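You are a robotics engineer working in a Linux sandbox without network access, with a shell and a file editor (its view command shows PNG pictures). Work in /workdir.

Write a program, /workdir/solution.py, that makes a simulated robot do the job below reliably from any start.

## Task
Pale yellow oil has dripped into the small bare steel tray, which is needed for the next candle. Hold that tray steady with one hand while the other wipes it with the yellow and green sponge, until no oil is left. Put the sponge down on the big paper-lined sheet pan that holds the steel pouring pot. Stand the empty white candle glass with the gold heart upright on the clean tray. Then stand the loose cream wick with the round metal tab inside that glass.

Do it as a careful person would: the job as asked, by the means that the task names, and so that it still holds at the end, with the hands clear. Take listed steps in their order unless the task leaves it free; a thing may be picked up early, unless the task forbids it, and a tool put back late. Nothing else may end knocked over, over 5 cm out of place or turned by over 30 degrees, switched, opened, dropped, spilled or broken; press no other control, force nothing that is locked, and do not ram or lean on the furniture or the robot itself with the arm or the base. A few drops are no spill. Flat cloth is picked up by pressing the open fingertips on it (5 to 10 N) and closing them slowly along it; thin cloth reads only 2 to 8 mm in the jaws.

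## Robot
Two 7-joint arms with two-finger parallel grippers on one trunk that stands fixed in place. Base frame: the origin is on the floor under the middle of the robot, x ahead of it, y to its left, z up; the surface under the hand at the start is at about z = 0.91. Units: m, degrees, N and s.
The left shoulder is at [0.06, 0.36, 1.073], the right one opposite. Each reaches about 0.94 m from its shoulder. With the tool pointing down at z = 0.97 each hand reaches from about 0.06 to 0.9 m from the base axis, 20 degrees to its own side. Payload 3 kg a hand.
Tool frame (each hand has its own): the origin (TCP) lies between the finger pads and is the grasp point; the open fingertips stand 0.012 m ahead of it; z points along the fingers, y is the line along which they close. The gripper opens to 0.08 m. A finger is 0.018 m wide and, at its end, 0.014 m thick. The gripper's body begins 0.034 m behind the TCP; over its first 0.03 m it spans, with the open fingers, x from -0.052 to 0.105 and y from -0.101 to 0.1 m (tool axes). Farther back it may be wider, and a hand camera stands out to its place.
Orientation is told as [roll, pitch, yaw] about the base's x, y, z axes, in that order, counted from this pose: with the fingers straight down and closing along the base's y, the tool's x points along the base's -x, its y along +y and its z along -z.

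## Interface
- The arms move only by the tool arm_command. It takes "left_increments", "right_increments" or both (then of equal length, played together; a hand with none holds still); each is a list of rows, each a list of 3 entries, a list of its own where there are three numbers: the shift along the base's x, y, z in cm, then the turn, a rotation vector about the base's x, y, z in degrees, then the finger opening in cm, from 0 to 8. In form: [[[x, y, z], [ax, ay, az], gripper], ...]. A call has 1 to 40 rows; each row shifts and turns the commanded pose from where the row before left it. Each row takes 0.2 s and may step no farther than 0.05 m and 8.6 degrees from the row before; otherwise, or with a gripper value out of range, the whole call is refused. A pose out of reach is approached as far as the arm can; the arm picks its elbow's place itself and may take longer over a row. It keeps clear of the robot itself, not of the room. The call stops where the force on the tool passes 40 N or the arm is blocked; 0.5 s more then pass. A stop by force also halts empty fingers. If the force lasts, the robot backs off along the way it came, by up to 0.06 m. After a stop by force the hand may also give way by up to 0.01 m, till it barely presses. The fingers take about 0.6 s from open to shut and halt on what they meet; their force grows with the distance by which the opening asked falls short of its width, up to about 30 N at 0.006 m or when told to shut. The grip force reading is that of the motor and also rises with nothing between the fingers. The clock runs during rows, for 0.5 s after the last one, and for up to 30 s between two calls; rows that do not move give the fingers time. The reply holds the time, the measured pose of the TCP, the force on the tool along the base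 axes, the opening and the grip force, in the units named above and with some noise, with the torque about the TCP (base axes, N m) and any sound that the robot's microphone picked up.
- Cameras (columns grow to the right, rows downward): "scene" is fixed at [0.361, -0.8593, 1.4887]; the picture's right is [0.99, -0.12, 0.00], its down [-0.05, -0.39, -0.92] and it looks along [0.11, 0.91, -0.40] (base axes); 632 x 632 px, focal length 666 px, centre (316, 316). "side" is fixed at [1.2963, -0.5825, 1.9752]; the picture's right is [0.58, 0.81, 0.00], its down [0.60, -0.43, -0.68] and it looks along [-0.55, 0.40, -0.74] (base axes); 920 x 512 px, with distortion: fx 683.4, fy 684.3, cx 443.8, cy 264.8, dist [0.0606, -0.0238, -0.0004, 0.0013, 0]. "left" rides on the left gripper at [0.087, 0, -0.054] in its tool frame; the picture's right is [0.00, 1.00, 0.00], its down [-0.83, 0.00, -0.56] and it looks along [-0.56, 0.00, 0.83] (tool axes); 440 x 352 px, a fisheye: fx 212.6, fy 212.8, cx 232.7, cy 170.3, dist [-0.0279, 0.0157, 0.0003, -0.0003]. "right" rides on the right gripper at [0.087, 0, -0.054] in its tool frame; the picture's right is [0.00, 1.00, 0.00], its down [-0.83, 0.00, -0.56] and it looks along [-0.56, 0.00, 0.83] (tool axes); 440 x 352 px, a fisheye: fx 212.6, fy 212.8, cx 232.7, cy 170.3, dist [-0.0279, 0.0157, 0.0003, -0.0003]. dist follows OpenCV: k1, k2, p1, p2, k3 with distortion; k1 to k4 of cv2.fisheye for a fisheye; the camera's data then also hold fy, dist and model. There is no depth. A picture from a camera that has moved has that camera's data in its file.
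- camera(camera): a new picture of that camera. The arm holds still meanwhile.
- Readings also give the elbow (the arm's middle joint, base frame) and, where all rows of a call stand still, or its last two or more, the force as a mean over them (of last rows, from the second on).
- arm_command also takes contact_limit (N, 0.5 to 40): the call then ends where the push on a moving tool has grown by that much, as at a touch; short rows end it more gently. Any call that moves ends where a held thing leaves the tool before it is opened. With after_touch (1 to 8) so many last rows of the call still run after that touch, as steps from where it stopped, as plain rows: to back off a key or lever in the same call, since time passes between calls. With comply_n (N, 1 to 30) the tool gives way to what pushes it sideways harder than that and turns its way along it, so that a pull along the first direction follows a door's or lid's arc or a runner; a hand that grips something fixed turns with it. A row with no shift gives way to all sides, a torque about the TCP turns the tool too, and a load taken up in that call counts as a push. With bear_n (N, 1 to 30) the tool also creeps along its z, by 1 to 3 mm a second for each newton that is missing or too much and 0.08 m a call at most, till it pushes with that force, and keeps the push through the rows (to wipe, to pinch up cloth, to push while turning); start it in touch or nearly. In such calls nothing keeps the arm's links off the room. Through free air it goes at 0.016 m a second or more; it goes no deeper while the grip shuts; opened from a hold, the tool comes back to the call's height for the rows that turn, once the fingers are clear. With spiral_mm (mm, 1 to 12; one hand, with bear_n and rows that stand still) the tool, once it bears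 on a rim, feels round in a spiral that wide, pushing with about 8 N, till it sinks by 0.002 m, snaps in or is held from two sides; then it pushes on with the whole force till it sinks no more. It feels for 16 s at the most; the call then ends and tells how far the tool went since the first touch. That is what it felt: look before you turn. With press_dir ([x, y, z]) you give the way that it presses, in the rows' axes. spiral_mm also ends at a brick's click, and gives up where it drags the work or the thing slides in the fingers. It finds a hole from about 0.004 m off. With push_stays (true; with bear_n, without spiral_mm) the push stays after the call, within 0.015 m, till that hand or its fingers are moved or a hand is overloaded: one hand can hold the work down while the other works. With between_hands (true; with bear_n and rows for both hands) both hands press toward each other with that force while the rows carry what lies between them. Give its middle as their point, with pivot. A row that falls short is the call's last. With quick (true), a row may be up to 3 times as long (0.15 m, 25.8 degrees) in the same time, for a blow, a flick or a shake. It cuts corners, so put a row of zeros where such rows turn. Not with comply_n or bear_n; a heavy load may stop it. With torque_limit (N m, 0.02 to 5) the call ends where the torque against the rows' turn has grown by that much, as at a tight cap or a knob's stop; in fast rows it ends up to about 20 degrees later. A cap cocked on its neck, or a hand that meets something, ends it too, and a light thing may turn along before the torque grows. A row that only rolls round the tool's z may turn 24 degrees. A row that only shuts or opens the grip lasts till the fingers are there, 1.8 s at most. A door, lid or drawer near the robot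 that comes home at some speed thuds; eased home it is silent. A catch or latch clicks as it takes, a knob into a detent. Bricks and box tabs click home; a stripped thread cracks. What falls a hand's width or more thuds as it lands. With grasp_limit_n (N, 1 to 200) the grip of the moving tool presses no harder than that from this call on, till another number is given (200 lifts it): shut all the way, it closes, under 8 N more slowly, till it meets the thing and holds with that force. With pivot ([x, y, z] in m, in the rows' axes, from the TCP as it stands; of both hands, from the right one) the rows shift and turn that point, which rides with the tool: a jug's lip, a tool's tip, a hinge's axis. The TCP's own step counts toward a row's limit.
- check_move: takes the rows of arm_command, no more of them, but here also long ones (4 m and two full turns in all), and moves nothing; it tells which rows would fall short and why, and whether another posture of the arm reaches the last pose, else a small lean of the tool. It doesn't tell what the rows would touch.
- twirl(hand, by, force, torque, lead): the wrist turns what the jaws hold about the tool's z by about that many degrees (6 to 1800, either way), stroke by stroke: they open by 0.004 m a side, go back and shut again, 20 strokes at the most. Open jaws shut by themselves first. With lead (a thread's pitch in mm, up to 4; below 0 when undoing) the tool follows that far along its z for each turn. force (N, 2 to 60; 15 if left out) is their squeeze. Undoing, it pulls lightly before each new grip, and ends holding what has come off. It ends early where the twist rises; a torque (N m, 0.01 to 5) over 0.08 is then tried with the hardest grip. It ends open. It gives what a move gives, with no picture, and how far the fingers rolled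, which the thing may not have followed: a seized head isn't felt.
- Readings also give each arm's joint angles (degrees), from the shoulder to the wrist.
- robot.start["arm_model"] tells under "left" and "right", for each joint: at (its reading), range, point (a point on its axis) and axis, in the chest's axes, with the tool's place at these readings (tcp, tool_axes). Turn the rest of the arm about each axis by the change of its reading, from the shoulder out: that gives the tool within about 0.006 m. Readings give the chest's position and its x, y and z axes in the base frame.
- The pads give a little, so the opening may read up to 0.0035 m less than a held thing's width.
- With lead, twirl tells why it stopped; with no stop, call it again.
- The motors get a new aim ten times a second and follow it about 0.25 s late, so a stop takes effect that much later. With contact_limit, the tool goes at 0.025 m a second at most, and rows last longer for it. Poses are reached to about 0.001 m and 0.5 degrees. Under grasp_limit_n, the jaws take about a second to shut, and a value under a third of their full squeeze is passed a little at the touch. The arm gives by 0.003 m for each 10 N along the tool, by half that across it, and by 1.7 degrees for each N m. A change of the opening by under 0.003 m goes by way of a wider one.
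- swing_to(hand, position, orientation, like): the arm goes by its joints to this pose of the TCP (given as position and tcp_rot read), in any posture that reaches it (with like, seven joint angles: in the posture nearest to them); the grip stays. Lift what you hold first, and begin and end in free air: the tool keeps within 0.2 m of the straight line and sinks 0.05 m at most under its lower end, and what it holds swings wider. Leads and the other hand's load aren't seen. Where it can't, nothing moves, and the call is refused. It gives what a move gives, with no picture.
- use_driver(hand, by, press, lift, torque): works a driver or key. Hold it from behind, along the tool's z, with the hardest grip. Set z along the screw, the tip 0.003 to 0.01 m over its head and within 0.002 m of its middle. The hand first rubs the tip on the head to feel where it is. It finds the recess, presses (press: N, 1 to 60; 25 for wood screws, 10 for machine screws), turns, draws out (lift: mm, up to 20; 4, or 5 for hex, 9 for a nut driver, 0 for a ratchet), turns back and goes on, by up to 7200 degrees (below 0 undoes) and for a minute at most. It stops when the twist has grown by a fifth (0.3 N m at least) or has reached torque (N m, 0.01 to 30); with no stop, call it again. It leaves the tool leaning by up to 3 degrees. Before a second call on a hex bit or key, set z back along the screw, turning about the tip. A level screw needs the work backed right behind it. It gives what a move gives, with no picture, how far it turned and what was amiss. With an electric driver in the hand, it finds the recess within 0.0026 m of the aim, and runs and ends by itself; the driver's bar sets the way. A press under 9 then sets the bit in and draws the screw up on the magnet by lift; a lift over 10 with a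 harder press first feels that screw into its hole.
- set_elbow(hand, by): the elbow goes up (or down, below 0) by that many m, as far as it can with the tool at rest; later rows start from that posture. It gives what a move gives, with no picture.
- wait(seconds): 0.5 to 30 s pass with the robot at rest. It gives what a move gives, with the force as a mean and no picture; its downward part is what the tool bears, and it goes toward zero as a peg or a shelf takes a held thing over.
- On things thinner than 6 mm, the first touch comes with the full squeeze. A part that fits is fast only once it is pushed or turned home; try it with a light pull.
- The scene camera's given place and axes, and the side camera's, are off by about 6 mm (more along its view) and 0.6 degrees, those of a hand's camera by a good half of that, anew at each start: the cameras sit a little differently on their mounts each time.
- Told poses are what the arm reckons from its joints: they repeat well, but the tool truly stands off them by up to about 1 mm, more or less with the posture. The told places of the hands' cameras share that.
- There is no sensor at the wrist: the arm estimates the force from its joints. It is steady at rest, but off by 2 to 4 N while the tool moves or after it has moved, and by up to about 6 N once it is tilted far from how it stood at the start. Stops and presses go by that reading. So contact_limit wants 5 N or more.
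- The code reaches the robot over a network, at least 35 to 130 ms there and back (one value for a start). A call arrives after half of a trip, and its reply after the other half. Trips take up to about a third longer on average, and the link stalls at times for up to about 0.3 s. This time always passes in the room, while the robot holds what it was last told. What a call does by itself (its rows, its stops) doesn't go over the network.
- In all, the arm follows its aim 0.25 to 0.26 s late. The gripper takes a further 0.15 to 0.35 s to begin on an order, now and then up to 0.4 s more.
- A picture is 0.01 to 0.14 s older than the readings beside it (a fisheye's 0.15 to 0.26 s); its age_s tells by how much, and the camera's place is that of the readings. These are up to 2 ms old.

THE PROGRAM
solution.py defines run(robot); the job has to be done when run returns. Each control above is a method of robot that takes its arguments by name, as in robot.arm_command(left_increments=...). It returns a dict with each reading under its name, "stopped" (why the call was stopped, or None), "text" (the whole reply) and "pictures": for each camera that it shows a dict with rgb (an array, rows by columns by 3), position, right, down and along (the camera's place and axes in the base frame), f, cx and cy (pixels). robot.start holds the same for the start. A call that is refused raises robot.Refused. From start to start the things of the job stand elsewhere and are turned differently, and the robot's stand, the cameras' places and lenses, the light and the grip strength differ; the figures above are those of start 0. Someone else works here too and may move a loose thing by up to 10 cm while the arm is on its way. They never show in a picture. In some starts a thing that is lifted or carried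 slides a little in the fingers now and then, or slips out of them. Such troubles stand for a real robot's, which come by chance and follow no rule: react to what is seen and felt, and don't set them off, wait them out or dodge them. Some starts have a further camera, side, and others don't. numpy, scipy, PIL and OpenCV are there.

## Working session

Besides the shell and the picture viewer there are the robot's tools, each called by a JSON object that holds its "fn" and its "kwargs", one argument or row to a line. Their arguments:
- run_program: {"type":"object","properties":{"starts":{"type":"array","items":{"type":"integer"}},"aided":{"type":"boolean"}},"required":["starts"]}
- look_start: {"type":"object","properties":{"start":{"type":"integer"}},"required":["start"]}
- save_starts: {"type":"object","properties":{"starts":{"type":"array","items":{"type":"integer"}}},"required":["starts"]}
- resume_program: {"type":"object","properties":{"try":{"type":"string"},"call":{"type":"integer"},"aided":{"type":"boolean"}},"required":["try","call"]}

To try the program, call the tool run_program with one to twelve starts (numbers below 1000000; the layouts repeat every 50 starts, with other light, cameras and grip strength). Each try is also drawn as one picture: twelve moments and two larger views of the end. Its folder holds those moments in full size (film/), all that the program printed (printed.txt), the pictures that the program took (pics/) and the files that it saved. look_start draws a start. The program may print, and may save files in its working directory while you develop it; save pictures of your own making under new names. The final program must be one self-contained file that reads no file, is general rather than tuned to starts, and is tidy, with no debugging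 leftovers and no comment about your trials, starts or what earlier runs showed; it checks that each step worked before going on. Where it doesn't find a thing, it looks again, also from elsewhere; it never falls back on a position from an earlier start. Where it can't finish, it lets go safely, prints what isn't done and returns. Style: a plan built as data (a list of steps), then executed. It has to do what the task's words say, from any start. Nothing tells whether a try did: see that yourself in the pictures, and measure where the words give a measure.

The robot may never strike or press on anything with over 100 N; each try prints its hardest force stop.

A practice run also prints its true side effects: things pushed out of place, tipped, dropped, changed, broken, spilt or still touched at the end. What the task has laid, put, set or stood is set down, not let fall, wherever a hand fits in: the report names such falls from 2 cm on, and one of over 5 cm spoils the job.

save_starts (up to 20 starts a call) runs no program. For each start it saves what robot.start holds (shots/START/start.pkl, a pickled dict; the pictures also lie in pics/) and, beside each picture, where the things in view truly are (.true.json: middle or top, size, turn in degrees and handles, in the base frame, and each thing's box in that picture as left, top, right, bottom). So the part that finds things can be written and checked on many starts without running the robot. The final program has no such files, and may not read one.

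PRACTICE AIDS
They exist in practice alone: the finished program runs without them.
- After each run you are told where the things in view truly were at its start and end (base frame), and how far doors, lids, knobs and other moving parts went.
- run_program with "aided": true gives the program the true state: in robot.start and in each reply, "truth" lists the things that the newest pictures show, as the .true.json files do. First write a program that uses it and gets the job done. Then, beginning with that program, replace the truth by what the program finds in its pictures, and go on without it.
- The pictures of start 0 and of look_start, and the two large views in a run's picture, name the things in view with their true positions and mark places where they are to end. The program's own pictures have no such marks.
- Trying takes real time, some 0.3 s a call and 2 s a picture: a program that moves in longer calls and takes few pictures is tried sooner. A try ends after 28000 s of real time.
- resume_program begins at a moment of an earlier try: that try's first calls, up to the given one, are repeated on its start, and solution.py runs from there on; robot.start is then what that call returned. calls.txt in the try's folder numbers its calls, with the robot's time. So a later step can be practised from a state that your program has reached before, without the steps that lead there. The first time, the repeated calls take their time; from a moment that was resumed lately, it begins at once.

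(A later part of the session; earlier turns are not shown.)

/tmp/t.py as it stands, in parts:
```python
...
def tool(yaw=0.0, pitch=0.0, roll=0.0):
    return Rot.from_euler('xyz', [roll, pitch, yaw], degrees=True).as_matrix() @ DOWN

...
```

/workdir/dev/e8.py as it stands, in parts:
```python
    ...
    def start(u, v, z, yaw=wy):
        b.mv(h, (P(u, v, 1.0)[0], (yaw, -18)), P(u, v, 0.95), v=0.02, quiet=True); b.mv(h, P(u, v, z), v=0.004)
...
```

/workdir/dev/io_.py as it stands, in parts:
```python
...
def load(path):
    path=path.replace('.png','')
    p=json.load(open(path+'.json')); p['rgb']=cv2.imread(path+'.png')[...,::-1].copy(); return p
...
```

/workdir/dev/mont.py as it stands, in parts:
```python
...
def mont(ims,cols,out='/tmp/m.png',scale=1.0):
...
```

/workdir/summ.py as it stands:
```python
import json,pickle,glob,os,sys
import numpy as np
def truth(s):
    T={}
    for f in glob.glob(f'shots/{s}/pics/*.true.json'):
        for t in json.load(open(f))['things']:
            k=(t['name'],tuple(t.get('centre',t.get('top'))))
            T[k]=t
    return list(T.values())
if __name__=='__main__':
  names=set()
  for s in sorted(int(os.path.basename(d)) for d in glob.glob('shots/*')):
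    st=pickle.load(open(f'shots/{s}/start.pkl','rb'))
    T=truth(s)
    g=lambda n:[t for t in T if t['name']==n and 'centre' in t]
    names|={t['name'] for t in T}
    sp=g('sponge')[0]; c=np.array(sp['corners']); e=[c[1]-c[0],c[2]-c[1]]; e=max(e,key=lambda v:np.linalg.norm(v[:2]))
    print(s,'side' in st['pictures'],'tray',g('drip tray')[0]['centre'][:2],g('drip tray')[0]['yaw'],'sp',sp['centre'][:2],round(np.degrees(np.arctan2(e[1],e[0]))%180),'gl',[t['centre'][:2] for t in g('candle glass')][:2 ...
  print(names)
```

View /tmp/m.png

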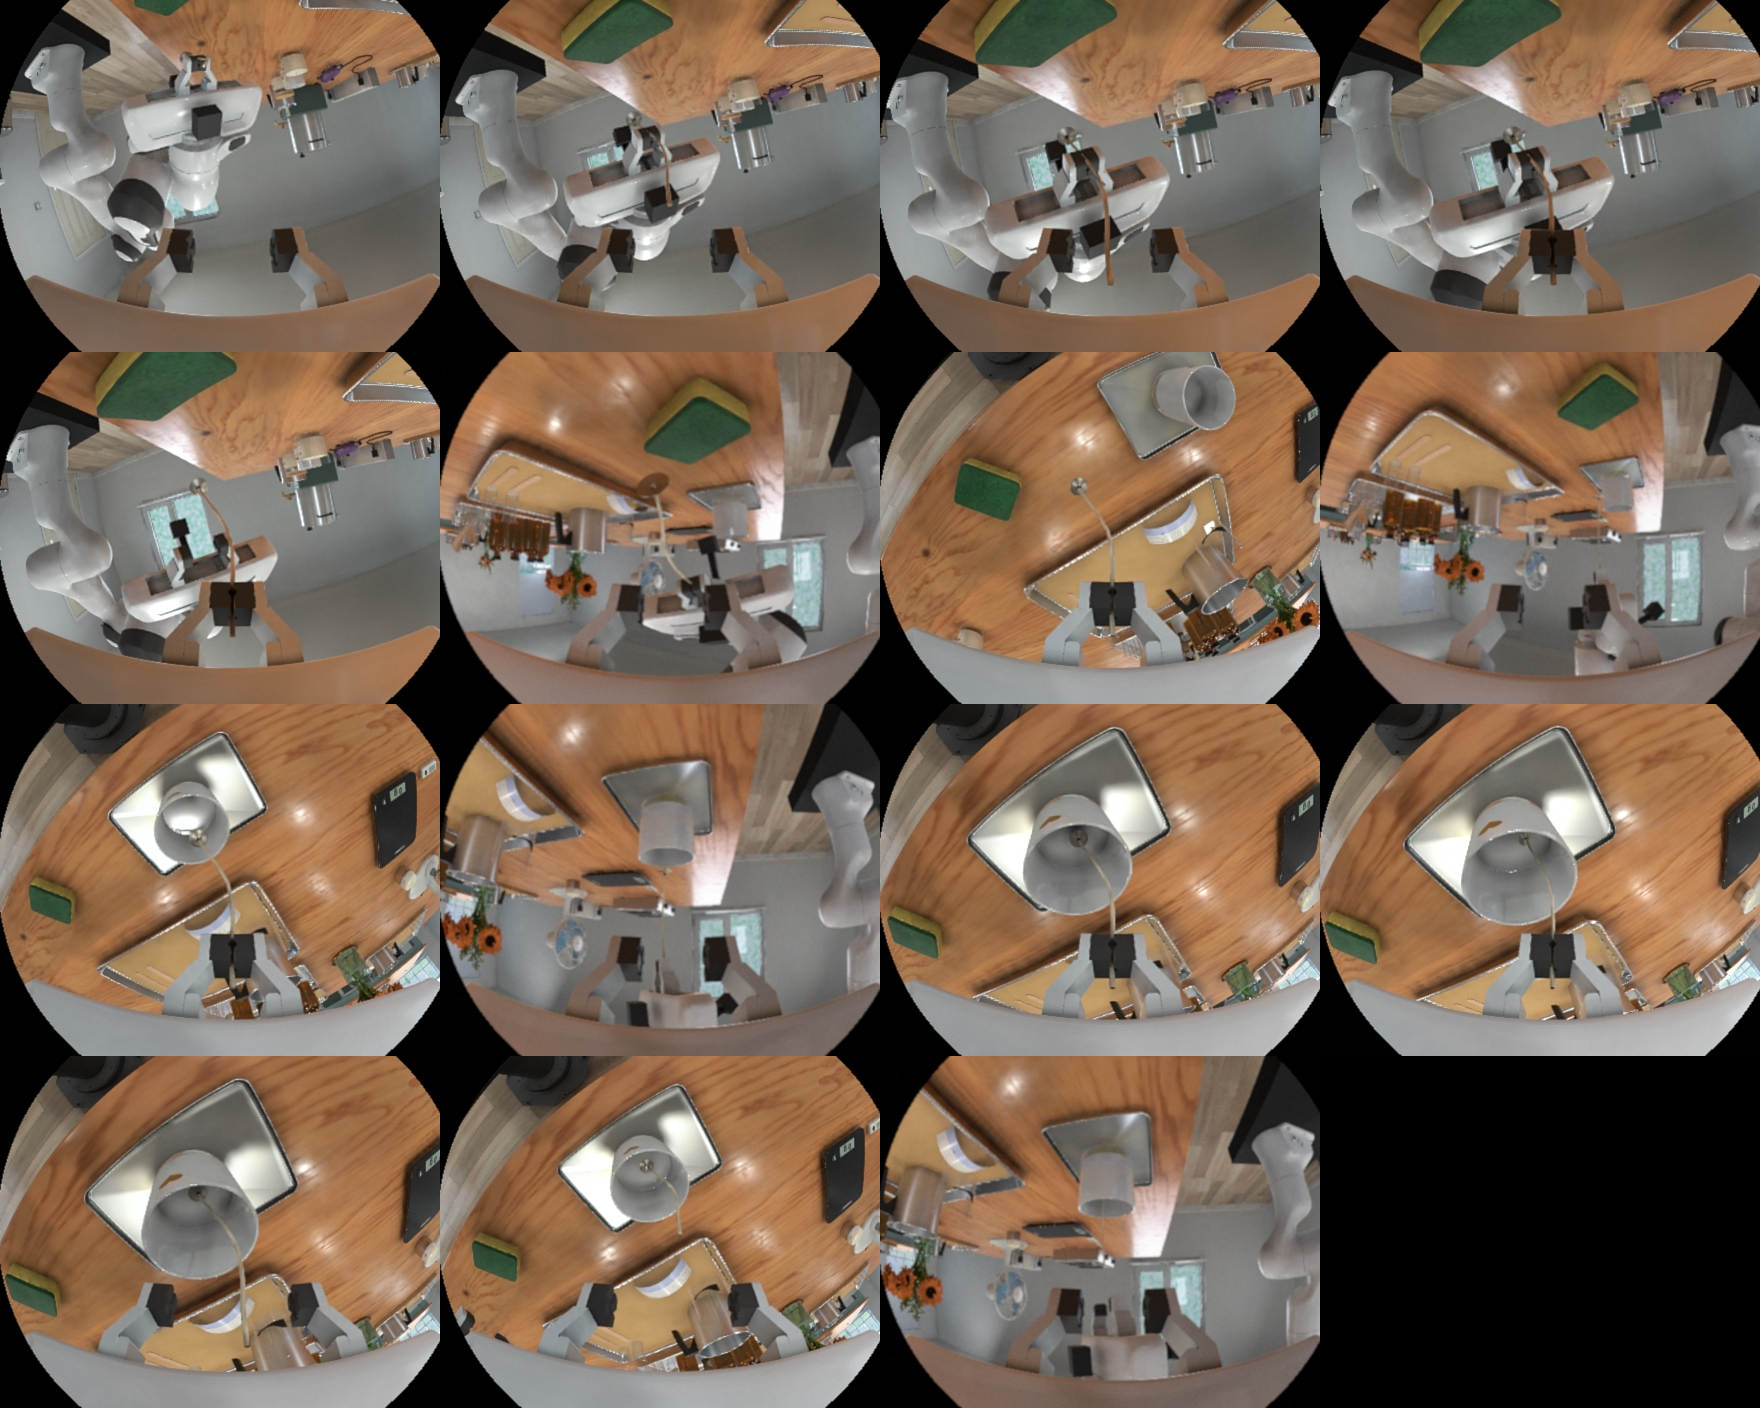

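```bash
mkdir -p /workdir/src; cd /workdir/src; cat > a_geometry.py <<'E'
"""Wipe the oil out of the steel tray, then stand the candle glass on it and the wick in the glass.

Lengths are in metres and angles in degrees. Things are found by laying their known shapes over the
pictures of the hand cameras. The job is the list PLAN at the end of this file.
"""
import math
from collections import namedtuple

import cv2
import numpy as np
from scipy.spatial.transform import Rotation

# ---------------------------------------------------------------- sizes

TABLE_Z = 0.910
FLOOR_Z = 0.913                             # the paper in the pan, and the floor of the tray
WORK_AREA = (0.20, 1.04, -0.50, 0.46)       # where things are looked for: x from, to, y from, to
TRAY_HALF = np.array([0.100, 0.070])
TRAY_FLOOR_HALF = np.array([0.088, 0.059])
PAN_HALF = np.array([0.2275, 0.165])
PAPER_HALF = np.array([0.198, 0.138])
SPONGE_HALF = np.array([0.045, 0.030])
SPONGE_HEIGHT = 0.032
GLASS_RADIUS, GLASS_HEIGHT, GLASS_FOOT = 0.040, 0.087, 0.014
POT_RADIUS, POT_HEIGHT = 0.047, 0.119
WICK_LENGTH, TAB_RADIUS = 0.149, 0.0095
WICK_BOW = np.polyfit([0, 0.026, 0.046, 0.066, 0.086, 0.106, 0.126, 0.149],
                      [0, 0.0052, 0.0099, 0.014, 0.0159, 0.0145, 0.0105, 0.0044], 5)

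HANDS = ('left', 'right')
SIDE = {'left': 1, 'right': -1}
OTHER = {'left': 'right', 'right': 'left'}
SHOULDER = {hand: np.array([0.06, 0.36 * SIDE[hand], 1.073]) for hand in HANDS}
UPPER_ARM, FOREARM = 0.327, 0.393
UP = np.array([0.0, 0.0, 1.0])
FINGERS_DOWN = np.diag([-1.0, 1.0, -1.0])


# ---------------------------------------------------------------- geometry

def heading(yaw):
    """The level unit vector(s) at this yaw."""
    yaw = np.radians(yaw)
    return np.stack([np.cos(yaw), np.sin(yaw), 0 * yaw], -1)


def bearing(vector):
    return math.degrees(math.atan2(vector[1], vector[0]))


def wrap(angle, period=360):
    return (angle + period / 2) % period - period / 2


def length(vector):
    return float(np.linalg.norm(vector))


def unit(vectors):
    return vectors / (np.linalg.norm(vectors, axis=-1, keepdims=True) + 1e-12)


def turned(rotation_vector):
    return Rotation.from_rotvec(rotation_vector, degrees=True).as_matrix()


def at_height(point, z):
    return np.array([point[0], point[1], z])


def placed(flat, points):
    """Points (u, v, z) of a thing that lies at flat = (x, y, yaw); flat may be a stack of such."""
    flat, points = np.asarray(flat, float)[..., None, :], np.asarray(points, float)
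    cos, sin = np.cos(np.radians(flat[..., 2])), np.sin(np.radians(flat[..., 2]))
    u, v, z = points.T
    return np.stack([flat[..., 0] + cos * u - sin * v, flat[..., 1] + sin * u + cos * v, z + 0 * cos], -1)


def outline(half, z, step=0.008):
    """Points along the sides of a rectangle."""
    us, vs = (np.linspace(-h, h, int(2 * h / step) + 2)[1:-1] for h in half)
    return np.array([[u, s * half[1], z] for u in us for s in (-1, 1)]
                    + [[s * half[0], v, z] for v in vs for s in (-1, 1)])


def filled(half, z, step=0.012):
    """Points all over a rectangle."""
    us, vs = (np.linspace(-h, h, int(2 * h / step) + 2) for h in half)
    return np.array([[u, v, z] for u in us for v in vs])


def grid(area, step):
    """The (x, y) of a raster over the area, with x along the rows."""
    return np.stack(np.meshgrid(np.arange(area[0], area[1], step), np.arange(area[2], area[3], step),
                                indexing='ij'), -1)


def raised(points, z):
    return np.concatenate([points[..., :2], np.full(points.shape[:-1] + (1,), z)], -1)


def around(point, reach):
    return (point[0] - reach, point[0] + reach, point[1] - reach, point[1] + reach)


def maximise(score, start, spread, rounds=7, count=120):
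    """Cross-entropy search. score rates a stack of candidates; returns the best one and its score."""
    random = np.random.default_rng(0)
    best, spread = np.array(start, float), np.array(spread, float)
    for _ in range(rounds):
        candidates = best + spread * random.standard_normal((count, len(best)))
        candidates[0] = best
        scores = score(candidates)
        order = np.argsort(-scores)
        best = candidates[order[0]]
        spread = 0.75 * candidates[order[:max(8, count // 20)]].std(0) + 0.25 * spread
    return best, float(scores[order[0]])


class Pose:
    """A pose of a tool. The yaw isn't wrapped, so it also tells which way round the wrist is wound."""

    def __init__(self, position, yaw=0.0, pitch=0.0, roll=0.0):
        self.position = np.array(position, float)
        self.angles = np.array([yaw, pitch, roll], float)
        self.axes = Rotation.from_euler('xyz', [roll, pitch, yaw], degrees=True).as_matrix() @ FINGERS_DOWN

    @classmethod
    def from_axes(cls, position, axes, near_yaw):
        roll, pitch, yaw = Rotation.from_matrix(axes @ FINGERS_DOWN).as_euler('xyz', degrees=True)
        return cls(position, near_yaw + wrap(yaw - near_yaw), pitch, roll)

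    def at(self, position):
        return Pose(position, *self.angles)

    def shifted(self, shift):
        return self.at(self.position + shift)

    def at_height(self, z):
        return self.at(at_height(self.position, z))

    def backed(self, distance):
        return self.shifted(-distance * self.axes[:, 2])


# ---------------------------------------------------------------- the robot's shape and reach

GRIPPER_BALLS = np.array(
    [[0, y, z, r] for y in np.linspace(-0.078, 0.078, 7) for z, r in ((-0.058, 0.025), (-0.08, 0.03))]
    + [[-0.038, 0, -0.053, 0.02], [-0.038, 0, -0.072, 0.02], [0.094, 0, -0.064, 0.02], [0.06, 0, -0.085, 0.012],
       [0, 0.05, -0.125, 0.035], [0, -0.05, -0.125, 0.035]]
    + [[0, 0, z, 0.05] for z in (-0.125, -0.17, -0.215, -0.26)])


def finger_balls(opening):
    return np.array([[0, s * (opening / 2 + out), z, r] for s in (-1, 1)
                     for out, z, r in ((0.007, 0.003, 0.010), (0.012, -0.009, 0.011), (0.017, -0.022, 0.013))])


def wrist_and_elbow(hand, pose):
    shoulder, along = SHOULDER[hand], pose.axes[:, 2]
    flange, elbow = pose.position - 0.207 * along, shoulder + UPPER_ARM * UP
    for _ in range(3):
        wrist = flange + 0.088 * unit(elbow - flange - along * ((elbow - flange) @ along))
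        span, line = min(length(wrist - shoulder), UPPER_ARM + FOREARM), unit(wrist - shoulder)
        ahead = (UPPER_ARM ** 2 - FOREARM ** 2 + span ** 2) / (2 * span)
        elbow = shoulder + ahead * line + math.sqrt(max(UPPER_ARM ** 2 - ahead ** 2, 0)) * unit(UP - line * line[2])
    return wrist, elbow


def spare_reach(hand, pose):
    """How much farther the arm could stretch; below 0 the pose is out of reach."""
    return UPPER_ARM + FOREARM - 0.012 - length(wrist_and_elbow(hand, pose)[0] - SHOULDER[hand])


def arm_balls(hand, pose, opening=None):
    """Balls (x, y, z, radius) that fill the hand and the forearm; the fingers too, if an opening is given."""
    local = GRIPPER_BALLS if opening is None else np.vstack([GRIPPER_BALLS, finger_balls(opening)])
    wrist, elbow = wrist_and_elbow(hand, pose)
    forearm = [[*(wrist + t * (elbow - wrist)), 0.075] for t in (0, 0.15, 0.3, 0.5)]
    return np.vstack([np.c_[pose.position + local[:, :3] @ pose.axes.T, local[:, 3]], forearm])


def gap_between(balls, others):
    apart = np.linalg.norm(balls[:, None, :3] - others[None, :, :3], axis=-1)
    return float((apart - balls[:, None, 3] - others[None, :, 3]).min())


def gap_to_posts(balls, posts):
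    """The least gap between the balls and upright cylinders (x, y, radius, top)."""
    gaps = [np.hypot(np.maximum(np.hypot(balls[:, 0] - x, balls[:, 1] - y) - radius, 0),
                     np.maximum(balls[:, 2] - top, 0)) - balls[:, 3] for x, y, radius, top in posts]
    return float(np.min(gaps)) if gaps else 1.0


def easy_yaw(hand, point):
    """The yaw in the middle of the wrist's range at this place."""
    return bearing(point - SHOULDER[hand]) - 45 * SIDE[hand]


def wrist_yaw(hand, point, yaw):
    """This yaw as the wrist can take it at that place, or None."""
    turn = wrap(yaw - easy_yaw(hand, point))
    return easy_yaw(hand, point) + turn if abs(turn) < 140 else None
E
cat > b_view.py <<'E'


# ---------------------------------------------------------------- pictures

def ramp(values, low, high):
    """-1 at low, +1 at high, a straight line in between."""
    return np.clip(2 * (values - low) / (high - low) - 1, -1, 1).astype(np.float32)


def white_of(picture):
    """The colour of the grey gripper body at the foot of a hand camera's picture."""
    rows, columns = picture['rgb'].shape[:2]
    return np.median(picture['rgb'][int(0.95 * rows):, columns // 3:2 * columns // 3].reshape(-1, 3), 0) + 4.0


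class View:
    """A picture of a hand's fisheye camera, with its colours counted from a known white."""

    def __init__(self, picture, white, hidden=()):
        self.position = np.array(picture['position'], float)
        self.axes = np.array([picture['right'], picture['down'], picture['along']], float)
        self.focal = np.array([picture['f'], picture.get('fy', picture['f'])], np.float32)
        self.centre = np.array([picture['cx'], picture['cy']], np.float32)
        self.lens = np.array(picture['dist'][:4], np.float32)
        rgb = cv2.GaussianBlur(picture['rgb'].astype(np.float32), (0, 0), 0.6)
        self.logs = np.log((rgb + 4) / white).astype(np.float32)
        self.burnt = rgb.max(-1) > 248
        self.light = self.logs[..., 1]
        self.red = np.where(self.burnt & (rgb.min(-1) > 235), 0, self.logs[..., 0] - self.logs[..., 1])
        self.yellow = np.where(self.burnt & (rgb.min(-1) > 235), 0, self.logs[..., 1] - self.logs[..., 2])
        self.clear = self._clear_part(rgb, hidden)
        colour = np.hypot(self.red, self.yellow)
        self.grey = np.minimum(ramp(colour, 0.38, 0.18), np.maximum(ramp(self.light, -1.5, -0.9), -0.3)) * self.clear
        self.green = np.minimum(ramp(self.red, -0.02, -0.26), ramp(self.yellow, 0.0, 0.2)) * self.clear
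        self.paper = np.minimum(ramp(self.red / np.maximum(self.yellow, 0.05), 0.80, 0.62),
                                np.minimum(ramp(self.yellow, 0.2, 0.32), ramp(self.red, 0.06, 0.16))) * self.clear

    def _clear_part(self, rgb, hidden):
        """1 inside the lens's circle where no part of the robot is in the way, else 0."""
        rows, columns = np.indices(rgb.shape[:2])
        across = (columns - self.centre[0]) / self.focal[0]
        down = (rows - self.centre[1]) / self.focal[1]
        clear = ((np.hypot(across, down) < 1.05) & (down < 0.67 - 0.3 * across ** 2)).astype(np.float32)
        for *centre, radius in hidden:
            offset = np.array(centre) - self.position
            if offset @ self.axes[2] > radius:
                across = unit(np.cross(offset, self.axes[1]))
                angles = np.linspace(0, 2 * np.pi, 16)[:, None]
                ring = np.cos(angles) * across + np.sin(angles) * np.cross(unit(offset), across)
                cv2.fillConvexPoly(clear, self.project(centre + radius * ring).astype(np.int32), 0)
        return clear

    def project(self, points):
        local = ((np.asarray(points) - self.position) @ self.axes.T).astype(np.float32)
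        off_axis = np.hypot(local[..., 0], local[..., 1]) + 1e-9
        angle = np.minimum(np.arctan2(off_axis, local[..., 2]), 1.6)
        a2, k = angle * angle, self.lens
        bent = angle * (1 + a2 * (k[0] + a2 * (k[1] + a2 * (k[2] + a2 * k[3]))))
        return local[..., :2] * (bent / off_axis)[..., None] * self.focal + self.centre

    def read(self, layer, points):
        """The layer's values at a two-dimensional stack of points in the room; 0 outside the picture."""
        return cv2.remap(layer, self.project(points), None, cv2.INTER_LINEAR)


def seen(views, layer, points):
    """A layer's value at the points, as the mean over the views that show them."""
    total = sum(view.read(getattr(view, layer), points) for view in views)
    return total / np.maximum(sum(view.read(view.clear, points) for view in views), 1)


def rectangle_mask(half, yaw, step, reach):
    cells = grid((-reach, reach + step / 2, -reach, reach + step / 2), step)
    return ((np.abs(cells @ heading(yaw)[:2]) <= half[0])
            & (np.abs(cells @ heading(yaw + 90)[:2]) <= half[1])).astype(np.float32)


def sweep_rectangle(raster, step, half, band, yaws):
    """For each yaw and cell: half of the raster's mean in a rectangle there less its mean in a band around it."""
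    reach = step * math.ceil(length(half + band) / step)
    scores = []
    for yaw in yaws:
        inner = rectangle_mask(half, yaw, step, reach)
        outer = rectangle_mask(half + band, yaw, step, reach) - inner
        kernel = (inner / inner.sum() - outer / outer.sum()) / 2
        scores.append(cv2.filter2D(raster, -1, kernel, borderType=cv2.BORDER_CONSTANT))
    return np.array(scores)


def find_rectangle(views, layer, half, z, area, step, least, margin=0.004):
    """The (x, y, yaw) of a level rectangle that stands out in this layer, or None."""
    cells, yaws = grid(area, step), np.arange(0, 180, 7.5)
    scores = sweep_rectangle(seen(views, layer, raised(cells, z)), step, half, 3 * step, yaws)
    turn, row, column = np.unravel_index(scores.argmax(), scores.shape)
    inside = np.vstack([outline(half - k * margin, z) for k in (0.5, 1.5, 2.5)])
    outside = np.vstack([outline(half + k * margin, z) for k in (0.5, 1.5, 2.5)])

    def score(flats):
        return (seen(views, layer, placed(flats, inside)).mean(1)
                - seen(views, layer, placed(flats, outside)).mean(1)) / 2

    flat, fit = maximise(score, [*cells[row, column], yaws[turn]], [step, step, 4], count=60)
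    find_rectangle.fit = fit
    return flat if fit > least else None


# ---------------------------------------------------------------- finding the things

def find_sponge(views, area=WORK_AREA):
    return find_rectangle(views, 'green', SPONGE_HALF, TABLE_Z + SPONGE_HEIGHT - 0.002, area, 0.005, 0.45, 0.003)


def find_tray(views, area=WORK_AREA):
    return find_rectangle(views, 'grey', TRAY_HALF - 0.002, TABLE_Z + 0.009, area, 0.007, 0.35)


def find_pan(views, area=WORK_AREA):
    """The (x, y, yaw) of the pan: tan paper inside a steel rim."""
    step, yaws = 0.012, np.arange(0, 180, 5)
    cells = grid(area, step)
    scores = sweep_rectangle(seen(views, 'paper', raised(cells, FLOOR_Z)), step, PAPER_HALF, 0.05, yaws)
    turn, row, column = np.unravel_index(scores.argmax(), scores.shape)
    rim = np.vstack([outline(PAN_HALF - inset, z, 0.012) for inset, z in ((0.003, 0.936), (0.010, 0.93))])
    table = np.vstack([outline(PAN_HALF + out, 0.936, 0.012) for out in (0.006, 0.014)])
    paper = outline(PAPER_HALF - 0.01, FLOOR_Z, 0.012)

    def score(flats):
        return (seen(views, 'grey', placed(flats, rim)).mean(1) - seen(views, 'grey', placed(flats, table)).mean(1)
                + seen(views, 'paper', placed(flats, paper)).mean(1)
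                - seen(views, 'paper', placed(flats, table)).mean(1)) / 4

    flat, fit = maximise(score, [*cells[row, column], yaws[turn]], [0.02, 0.02, 3], rounds=8, count=80)
    find_rectangle.fit = fit
    return flat if fit > 0.2 else None
E
cat > /workdir/dev/lib.py <<'E'
import sys,glob,time,json,os; sys.path[:0]=['/workdir','/workdir/dev']
from summ import truth; from io_ import load; from mont import mont
for f in sorted(glob.glob('/workdir/src/[a-d]_*.py')): exec(compile(open(f).read(),f,'exec'))
def thing(T,name): return [t for t in T if t['name']==name and 'centre' in t]
def spyaw(sp):
    k=np.array(sp['corners']); return bearing(max([k[1]-k[0],k[2]-k[1]],key=lambda v:length(v[:2])))
import pickle
def start_views(s):
    S=pickle.load(open(f'/workdir/shots/{s}/start.pkl','rb')); V={}
    P={h:Pose(S[h+'_position'],*S[h+'_tcp_rot'][::-1]) for h in HANDS}
    for h in HANDS:
        f=finger_balls(0.08); f[:,:3]=P[h].position+f[:,:3]@P[h].axes.T
        V[h]=View(S['pictures'][h],white_of(S['pictures'][h]),np.vstack([f,arm_balls(OTHER[h],P[OTHER[h]],0.08)])); V[h].rgb=S['pictures'][h]['rgb']
    return V
def show(layer): return ((np.clip(layer,-1,1)+1)*127).astype(np.uint8)
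E
cd /workdir; cat > dev/t1.py <<'E'
from lib import *
ims=[]
for s in range(30):
    V=start_views(s); T=truth(s); vs=list(V.values()); t0=time.time(); out=[]
    for name,fn in(('sponge',find_sponge),('drip tray',find_tray),('sheet pan',find_pan)):
        f=fn(vs); t=thing(T,name)[0]; y=spyaw(t) if name=='sponge' else t['yaw']
        out.append('%s fit %.2f '%(name[:4],find_rectangle.fit)+('NONE' if f is None else '%5.1f %5.1f %5.1f'%(*(1000*(f[:2]-t['centre'][:2])),wrap(f[2]-y,180))))
    print(s,' | '.join(out),'%.2f'%(time.time()-t0))
    if s in(3,16):
        for v in vs: ims+=[v.rgb[...,::-1],show(v.grey),show(v.green),show(v.paper)]
mont(ims,4)
E
cd dev; cd ..; python dev/t1.py
```

```text
0 spon fit 0.71   0.2  -0.1   2.1 | drip fit 0.75   2.5  -0.2  -0.0 | shee fit 0.33  59.4 -63.6 -89.9 0.28
1 spon fit 0.73   1.8   1.2  -0.5 | drip fit 0.69   4.0   0.5   0.2 | shee fit 0.33  62.3 -70.0  90.0 0.27
2 spon fit 0.86  -2.3   2.0   1.0 | drip fit 0.74  -2.5   1.6  -0.5 | shee fit 0.36  59.1 -66.9  89.9 0.28Traceback (most recent call last):
  File "/workdir/dev/t1.py", line 6, in <module>
    f=fn(vs); t=thing(T,name)[0]; y=spyaw(t) if name=='sponge' else t['yaw']
                ~~~~~~~~~~~~~^^^
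IndexError: list index out of range
```

View /tmp/m.png

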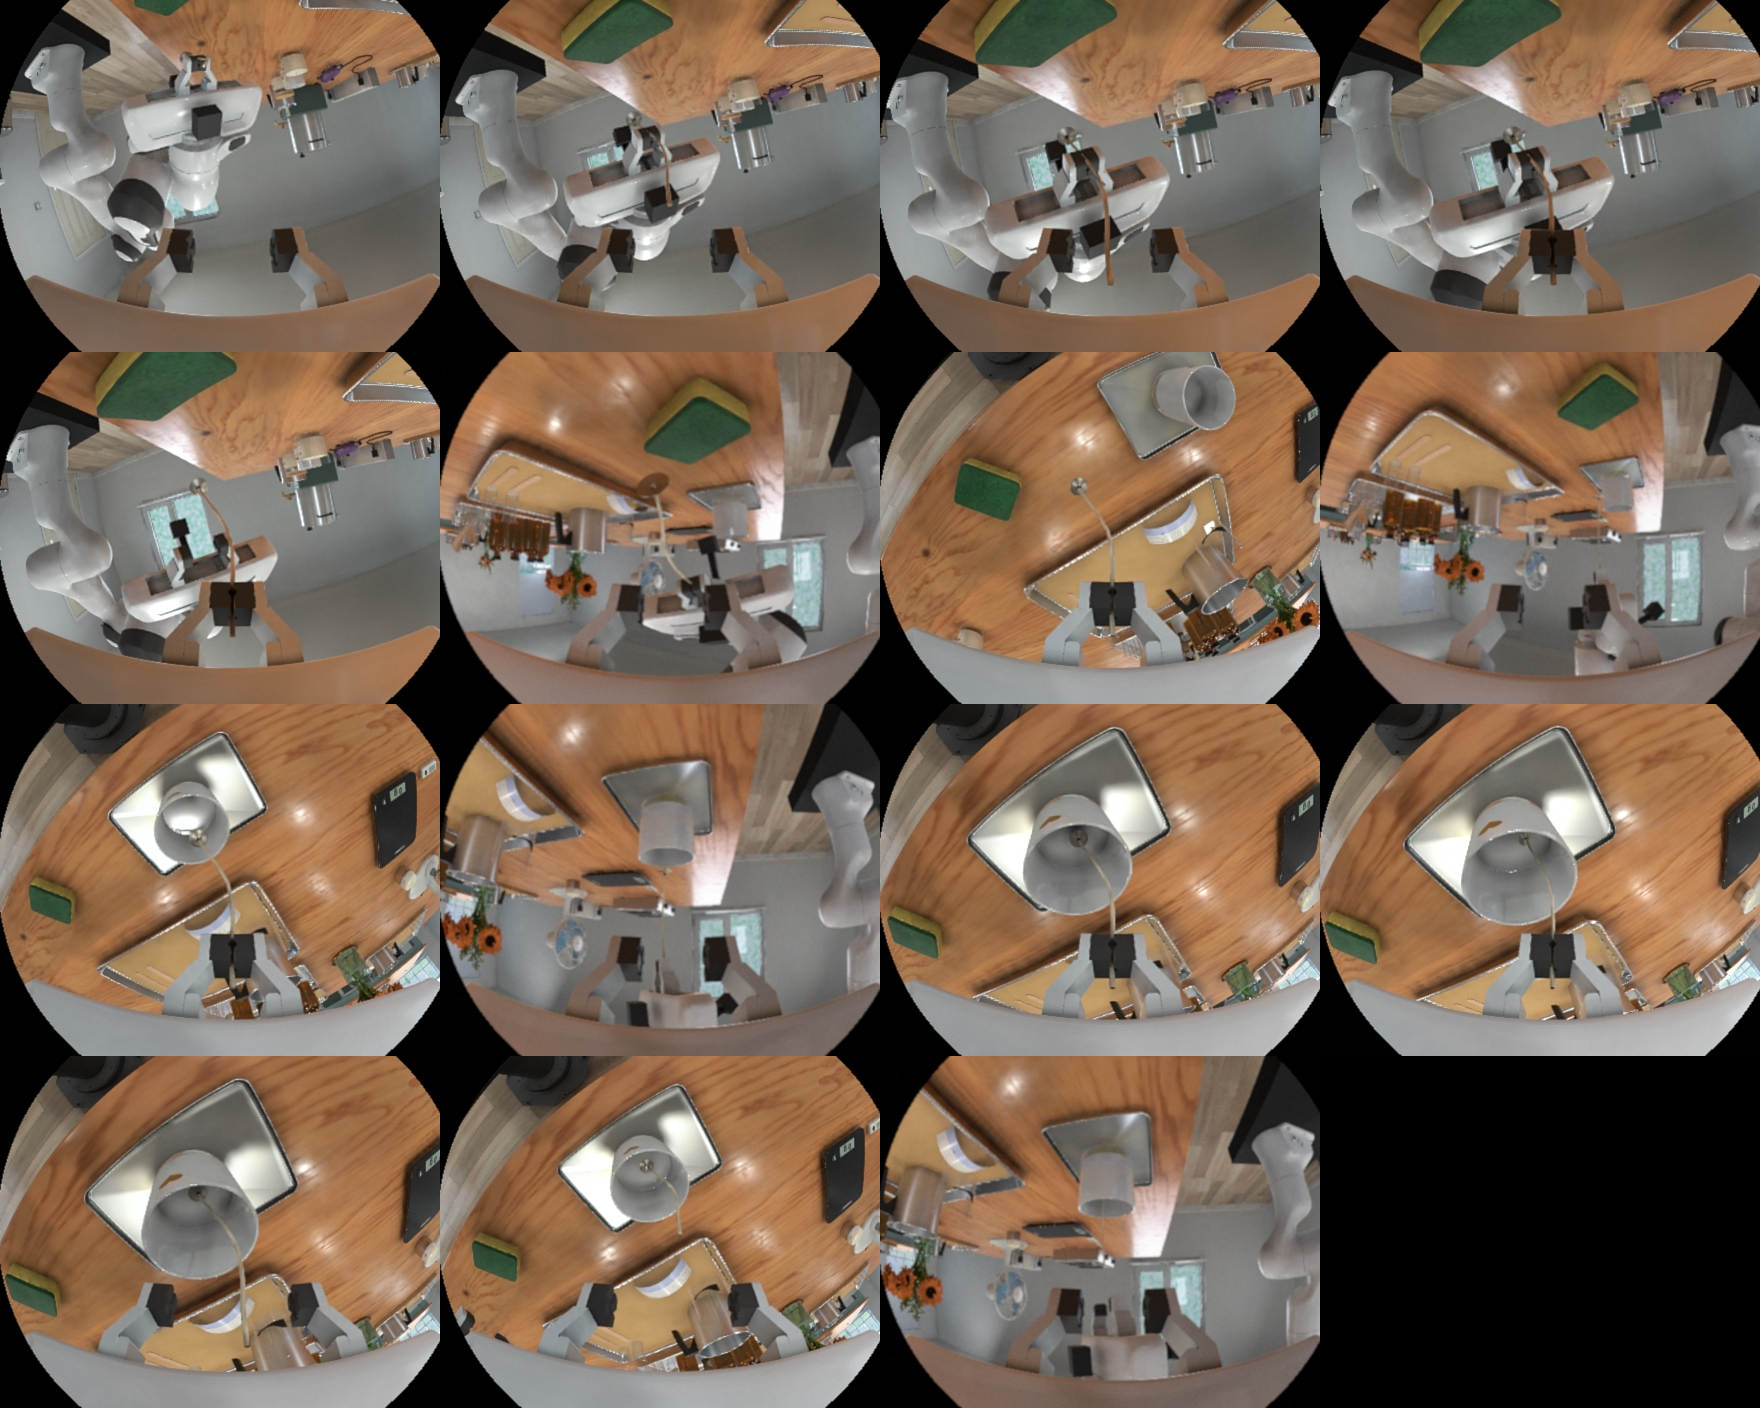

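```bash
cd /workdir; python - <<'E'
p='src/b_view.py'; s=open(p).read()
i=s.index('def rectangle_mask')
s=s[:i]+'''def sweep(raster, step, points, yaws):
    """For each yaw and each cell of the raster: its mean over the points (u, v) laid there."""
    reach = math.ceil(np.linalg.norm(points[:, :2], axis=1).max() / step)
    sums = []
    for yaw in yaws:
        kernel = np.zeros((2 * reach + 1,) * 2, np.float32)
        np.add.at(kernel, tuple((np.rint(placed([0, 0, yaw], points)[:, :2] / step).astype(int) + reach).T),
                  1 / len(points))
        sums.append(cv2.filter2D(raster, -1, kernel, borderType=cv2.BORDER_CONSTANT))
    return np.array(sums)


def find_pattern(views, pattern, area, step, least):
    """Where a level pattern fits best, as (x, y, yaw), or None if it fits less well than least.

    The pattern is a list of (layer, weight, points); it looks the same after half a turn.
    """
    cells, yaws = grid(area, step), np.arange(0, 180, 6)
    scores = sum(weight * sweep(seen(views, layer, raised(cells, points[:, 2].mean())), step, points, yaws)
                 for layer, weight, points in pattern)
    turn, row, column = np.unravel_index(scores.argmax(), scores.shape)

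    def score(flats):
        return sum(weight * seen(views, layer, placed(flats, points)).mean(1) for layer, weight, points in pattern)

    flat, fit = maximise(score, [*cells[row, column], yaws[turn]], [step, step, 3], count=60)
    find_pattern.fit = fit
    return flat if fit > least else None


def band(half, z, *offsets):
    """Outlines at these distances outside a rectangle (below 0: inside it)."""
    return np.vstack([outline(half + offset, z) for offset in offsets])


# ---------------------------------------------------------------- finding the things

def find_sponge(views, area=WORK_AREA):
    top = TABLE_Z + SPONGE_HEIGHT - 0.002
    return find_pattern(views, [('green', 0.5, band(SPONGE_HALF, top, -0.0015, -0.005, -0.009, -0.018)),
                                ('green', -0.5, band(SPONGE_HALF, top, 0.0015, 0.005, 0.009))], area, 0.005, 0.45)


def find_tray(views, area=WORK_AREA):
    rim = TABLE_Z + 0.009
    return find_pattern(views, [('grey', 0.5, band(TRAY_HALF, rim, -0.004, -0.008, -0.013, -0.025)),
                                ('grey', -0.5, band(TRAY_HALF, rim, 0.0, 0.004, 0.008, 0.015))], area, 0.006, 0.4)


def find_pan(views, area=WORK_AREA):
    """The pan is tan paper inside a steel rim."""
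    table = band(PAN_HALF, TABLE_Z + 0.026, 0.006, 0.014)
    return find_pattern(views, [('grey', 0.3, band(PAN_HALF, TABLE_Z + 0.023, -0.002, -0.007, -0.012)),
                                ('paper', 0.2, band(PAPER_HALF, FLOOR_Z, -0.008, -0.04)),
                                ('grey', -0.3, table), ('paper', -0.2, table)], area, 0.008, 0.2)
'''
open(p,'w').write(s)
p='dev/t1.py'; s=open(p).read()
s=s.replace('find_rectangle','find_pattern').replace("t=thing(T,name)[0];","t=thing(T,name)[0] if name!='sheet pan' else dict(centre=np.array(thing(T,'tabbed wick')[0]['centre'])+[-.014,.003,0],yaw=-91);").replace('in(3,16)','in(3,)')
open(p,'w').write(s)
E
python dev/t1.py
```

```text
0 spon fit 0.73   0.3   0.7   0.8 | drip fit 0.78   2.4  -0.2   0.0 | shee fit 0.61  -0.1   0.2   0.0 0.57
1 spon fit 0.76   5.0   1.1  -0.2 | drip fit 0.77   3.9   0.7   0.2 | shee fit 0.56   4.3  -2.5   0.7 0.57
2 spon fit 0.86  -2.3   2.0   1.1 | drip fit 0.81  -2.4   1.5  -0.3 | shee fit 0.59  -0.6  -1.9   0.4 0.57
3 spon fit 0.75   0.4   0.5   1.1 | drip fit 0.74  -0.6  -1.2  -0.1 | shee fit 0.63  -1.4   0.4   0.3 0.55
4 spon fit 0.66  -3.1   1.5   1.4 | drip fit 0.35 NONE | shee fit 0.61  -0.8  -3.1   0.5 0.54
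5 spon fit 0.76  -6.8  -3.4   1.6 | drip fit 0.66  -6.5   1.1   3.1 | shee fit 0.61  -2.8  -2.2   0.7 0.55
6 spon fit 0.82   0.7   5.2  -1.2 | drip fit 0.82   1.9   1.3  -0.1 | shee fit 0.60  -1.1   4.6   0.3 0.57
7 spon fit 0.66  -1.7  -8.9   1.4 | drip fit 0.70  -2.3  -6.4   0.0 | shee fit 0.52  -0.5  -9.1   0.7 0.55
8 spon fit 0.58  -1.4  -0.8  -0.2 | drip fit 0.82   0.6  -9.3   0.1 | shee fit 0.61  -1.1  -0.5   0.2 0.55
9 spon fit 0.69  -0.1  -4.5  -0.9 | drip fit 0.81  -2.1  -5.4  -1.0 | shee fit 0.61  -4.1  -3.5   0.4 0.57
10 spon fit 0.87  -0.1  -0.8  -1.0 | drip fit 0.73   0.9  -4.1  -0.9 | shee fit 0.67  -0.9  -3.1   0.4 0.56
11 spon fit 0.82  -3.2   0.3   0.2 | drip fit 0.82  -2.6  -1.3  -0.1 | shee fit 0.61  -3.9   0.6   0.6 0.58
12 spon fit 0.70   0.9  -0.3  -0.6 | drip fit 0.72   5.5  -1.6  -0.5 | shee fit 0.49  -4.1  -3.2   0.3 0.56
13 spon fit 0.77   1.8  -4.0  -3.3 | drip fit 0.79   2.8  -3.0  -0.2 | shee fit 0.60   2.7  -4.7   0.6 0.56
14 spon fit 0.79   3.5   0.1   0.7 | drip fit 0.80   3.2   1.6  -0.7 | shee fit 0.50  -1.6   1.8   0.2 0.57
15 spon fit 0.71   3.6  -2.7   0.1 | drip fit 0.81   2.7  -3.4   0.0 | shee fit 0.61  -0.8  -4.4   0.0 0.57
16 spon fit 0.27 NONE | drip fit 0.67   3.1  -2.3   0.7 | shee fit 0.66   1.9  -0.6   0.7 0.56
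17 spon fit 0.87  -5.7  -5.0   0.0 | drip fit 0.73  -2.7  -4.6   1.2 | shee fit 0.57  -6.8  -2.6  -0.1 0.55
18 spon fit 0.74   1.4   0.6  -2.1 | drip fit 0.51   4.9   0.1   0.1 | shee fit 0.61   2.4  -1.9   0.4 0.55
19 spon fit 0.92   0.8  -2.0  -0.3 | drip fit 0.83   0.5  -4.8  -0.1 | shee fit 0.63  -1.4  -2.4   0.5 0.54
20 spon fit 0.81   1.1  -1.4   0.9 | drip fit 0.48   4.6  -2.7  -0.7 | shee fit 0.61   0.8  -5.6   0.5 0.54
21 spon fit 0.75  -1.9   3.2  -0.2 | drip fit 0.69   0.9   3.4  -1.0 | shee fit 0.56  -0.8   1.6   0.4 0.54
22 spon fit 0.41 NONE | drip fit 0.85   1.5  -0.0  -0.2 | shee fit 0.59  -0.1   1.3   0.5 0.54
23 spon fit 0.74   0.6   9.9   0.0 | drip fit 0.85   1.0   3.8   0.2 | shee fit 0.57  -0.4   4.8   0.6 0.56
24 spon fit 0.84   0.6   2.0   0.3 | drip fit 0.83   2.6   3.2   0.2 | shee fit 0.55   4.7  -0.6   0.2 0.54
25 spon fit 0.89  -0.6  -4.3   1.0 | drip fit 0.83  -1.9  -7.8   0.2 | shee fit 0.64  -1.7  -4.6   0.5 0.54
26 spon fit 0.57  -2.8  -1.8   0.3 | drip fit 0.71   0.2  -0.8   0.7 | shee fit 0.52  -4.7  -1.4  -0.0 0.54
27 spon fit 0.34 NONE | drip fit 0.45   3.2   3.7   1.1 | shee fit 0.57  -2.9   5.1   0.5 0.55
28 spon fit 0.81   2.3  -2.1  -0.2 | drip fit 0.64   3.3  -4.4  -0.4 | shee fit 0.64   0.4  -3.3   0.7 0.54
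29 spon fit 0.79   0.1   0.2   0.3 | drip fit 0.80  -1.1  -1.9  -0.9 | shee fit 0.58  -0.1   0.6   0.5 0.54
```

```bash
cd /workdir; cat > dev/t2.py <<'E'
from lib import *
ims=[]
for s in range(30):
    V=start_views(s); T=truth(s); t=thing(T,'drip tray')[0]; fl=[*t['centre'][:2],t['yaw']]
    g=grid((-.1,.1,-.07,.07),0.002); P=placed(fl,raised(g,FLOOR_Z).reshape(-1,3)).reshape(*g.shape[:2],3)
    for h,v in V.items():
        y=v.read(v.yellow.astype(np.float32),P); r=v.read(v.red.astype(np.float32),P); c=v.read(v.clear,P)
        ims.append(np.hstack([v.read(v.rgb,P)[...,::-1],np.dstack([show(((y-r)*6-0.5)*c)]*3)]))
mont(ims,10,scale=1.25)
E
python dev/t2.py
```

```text
(no output)
```

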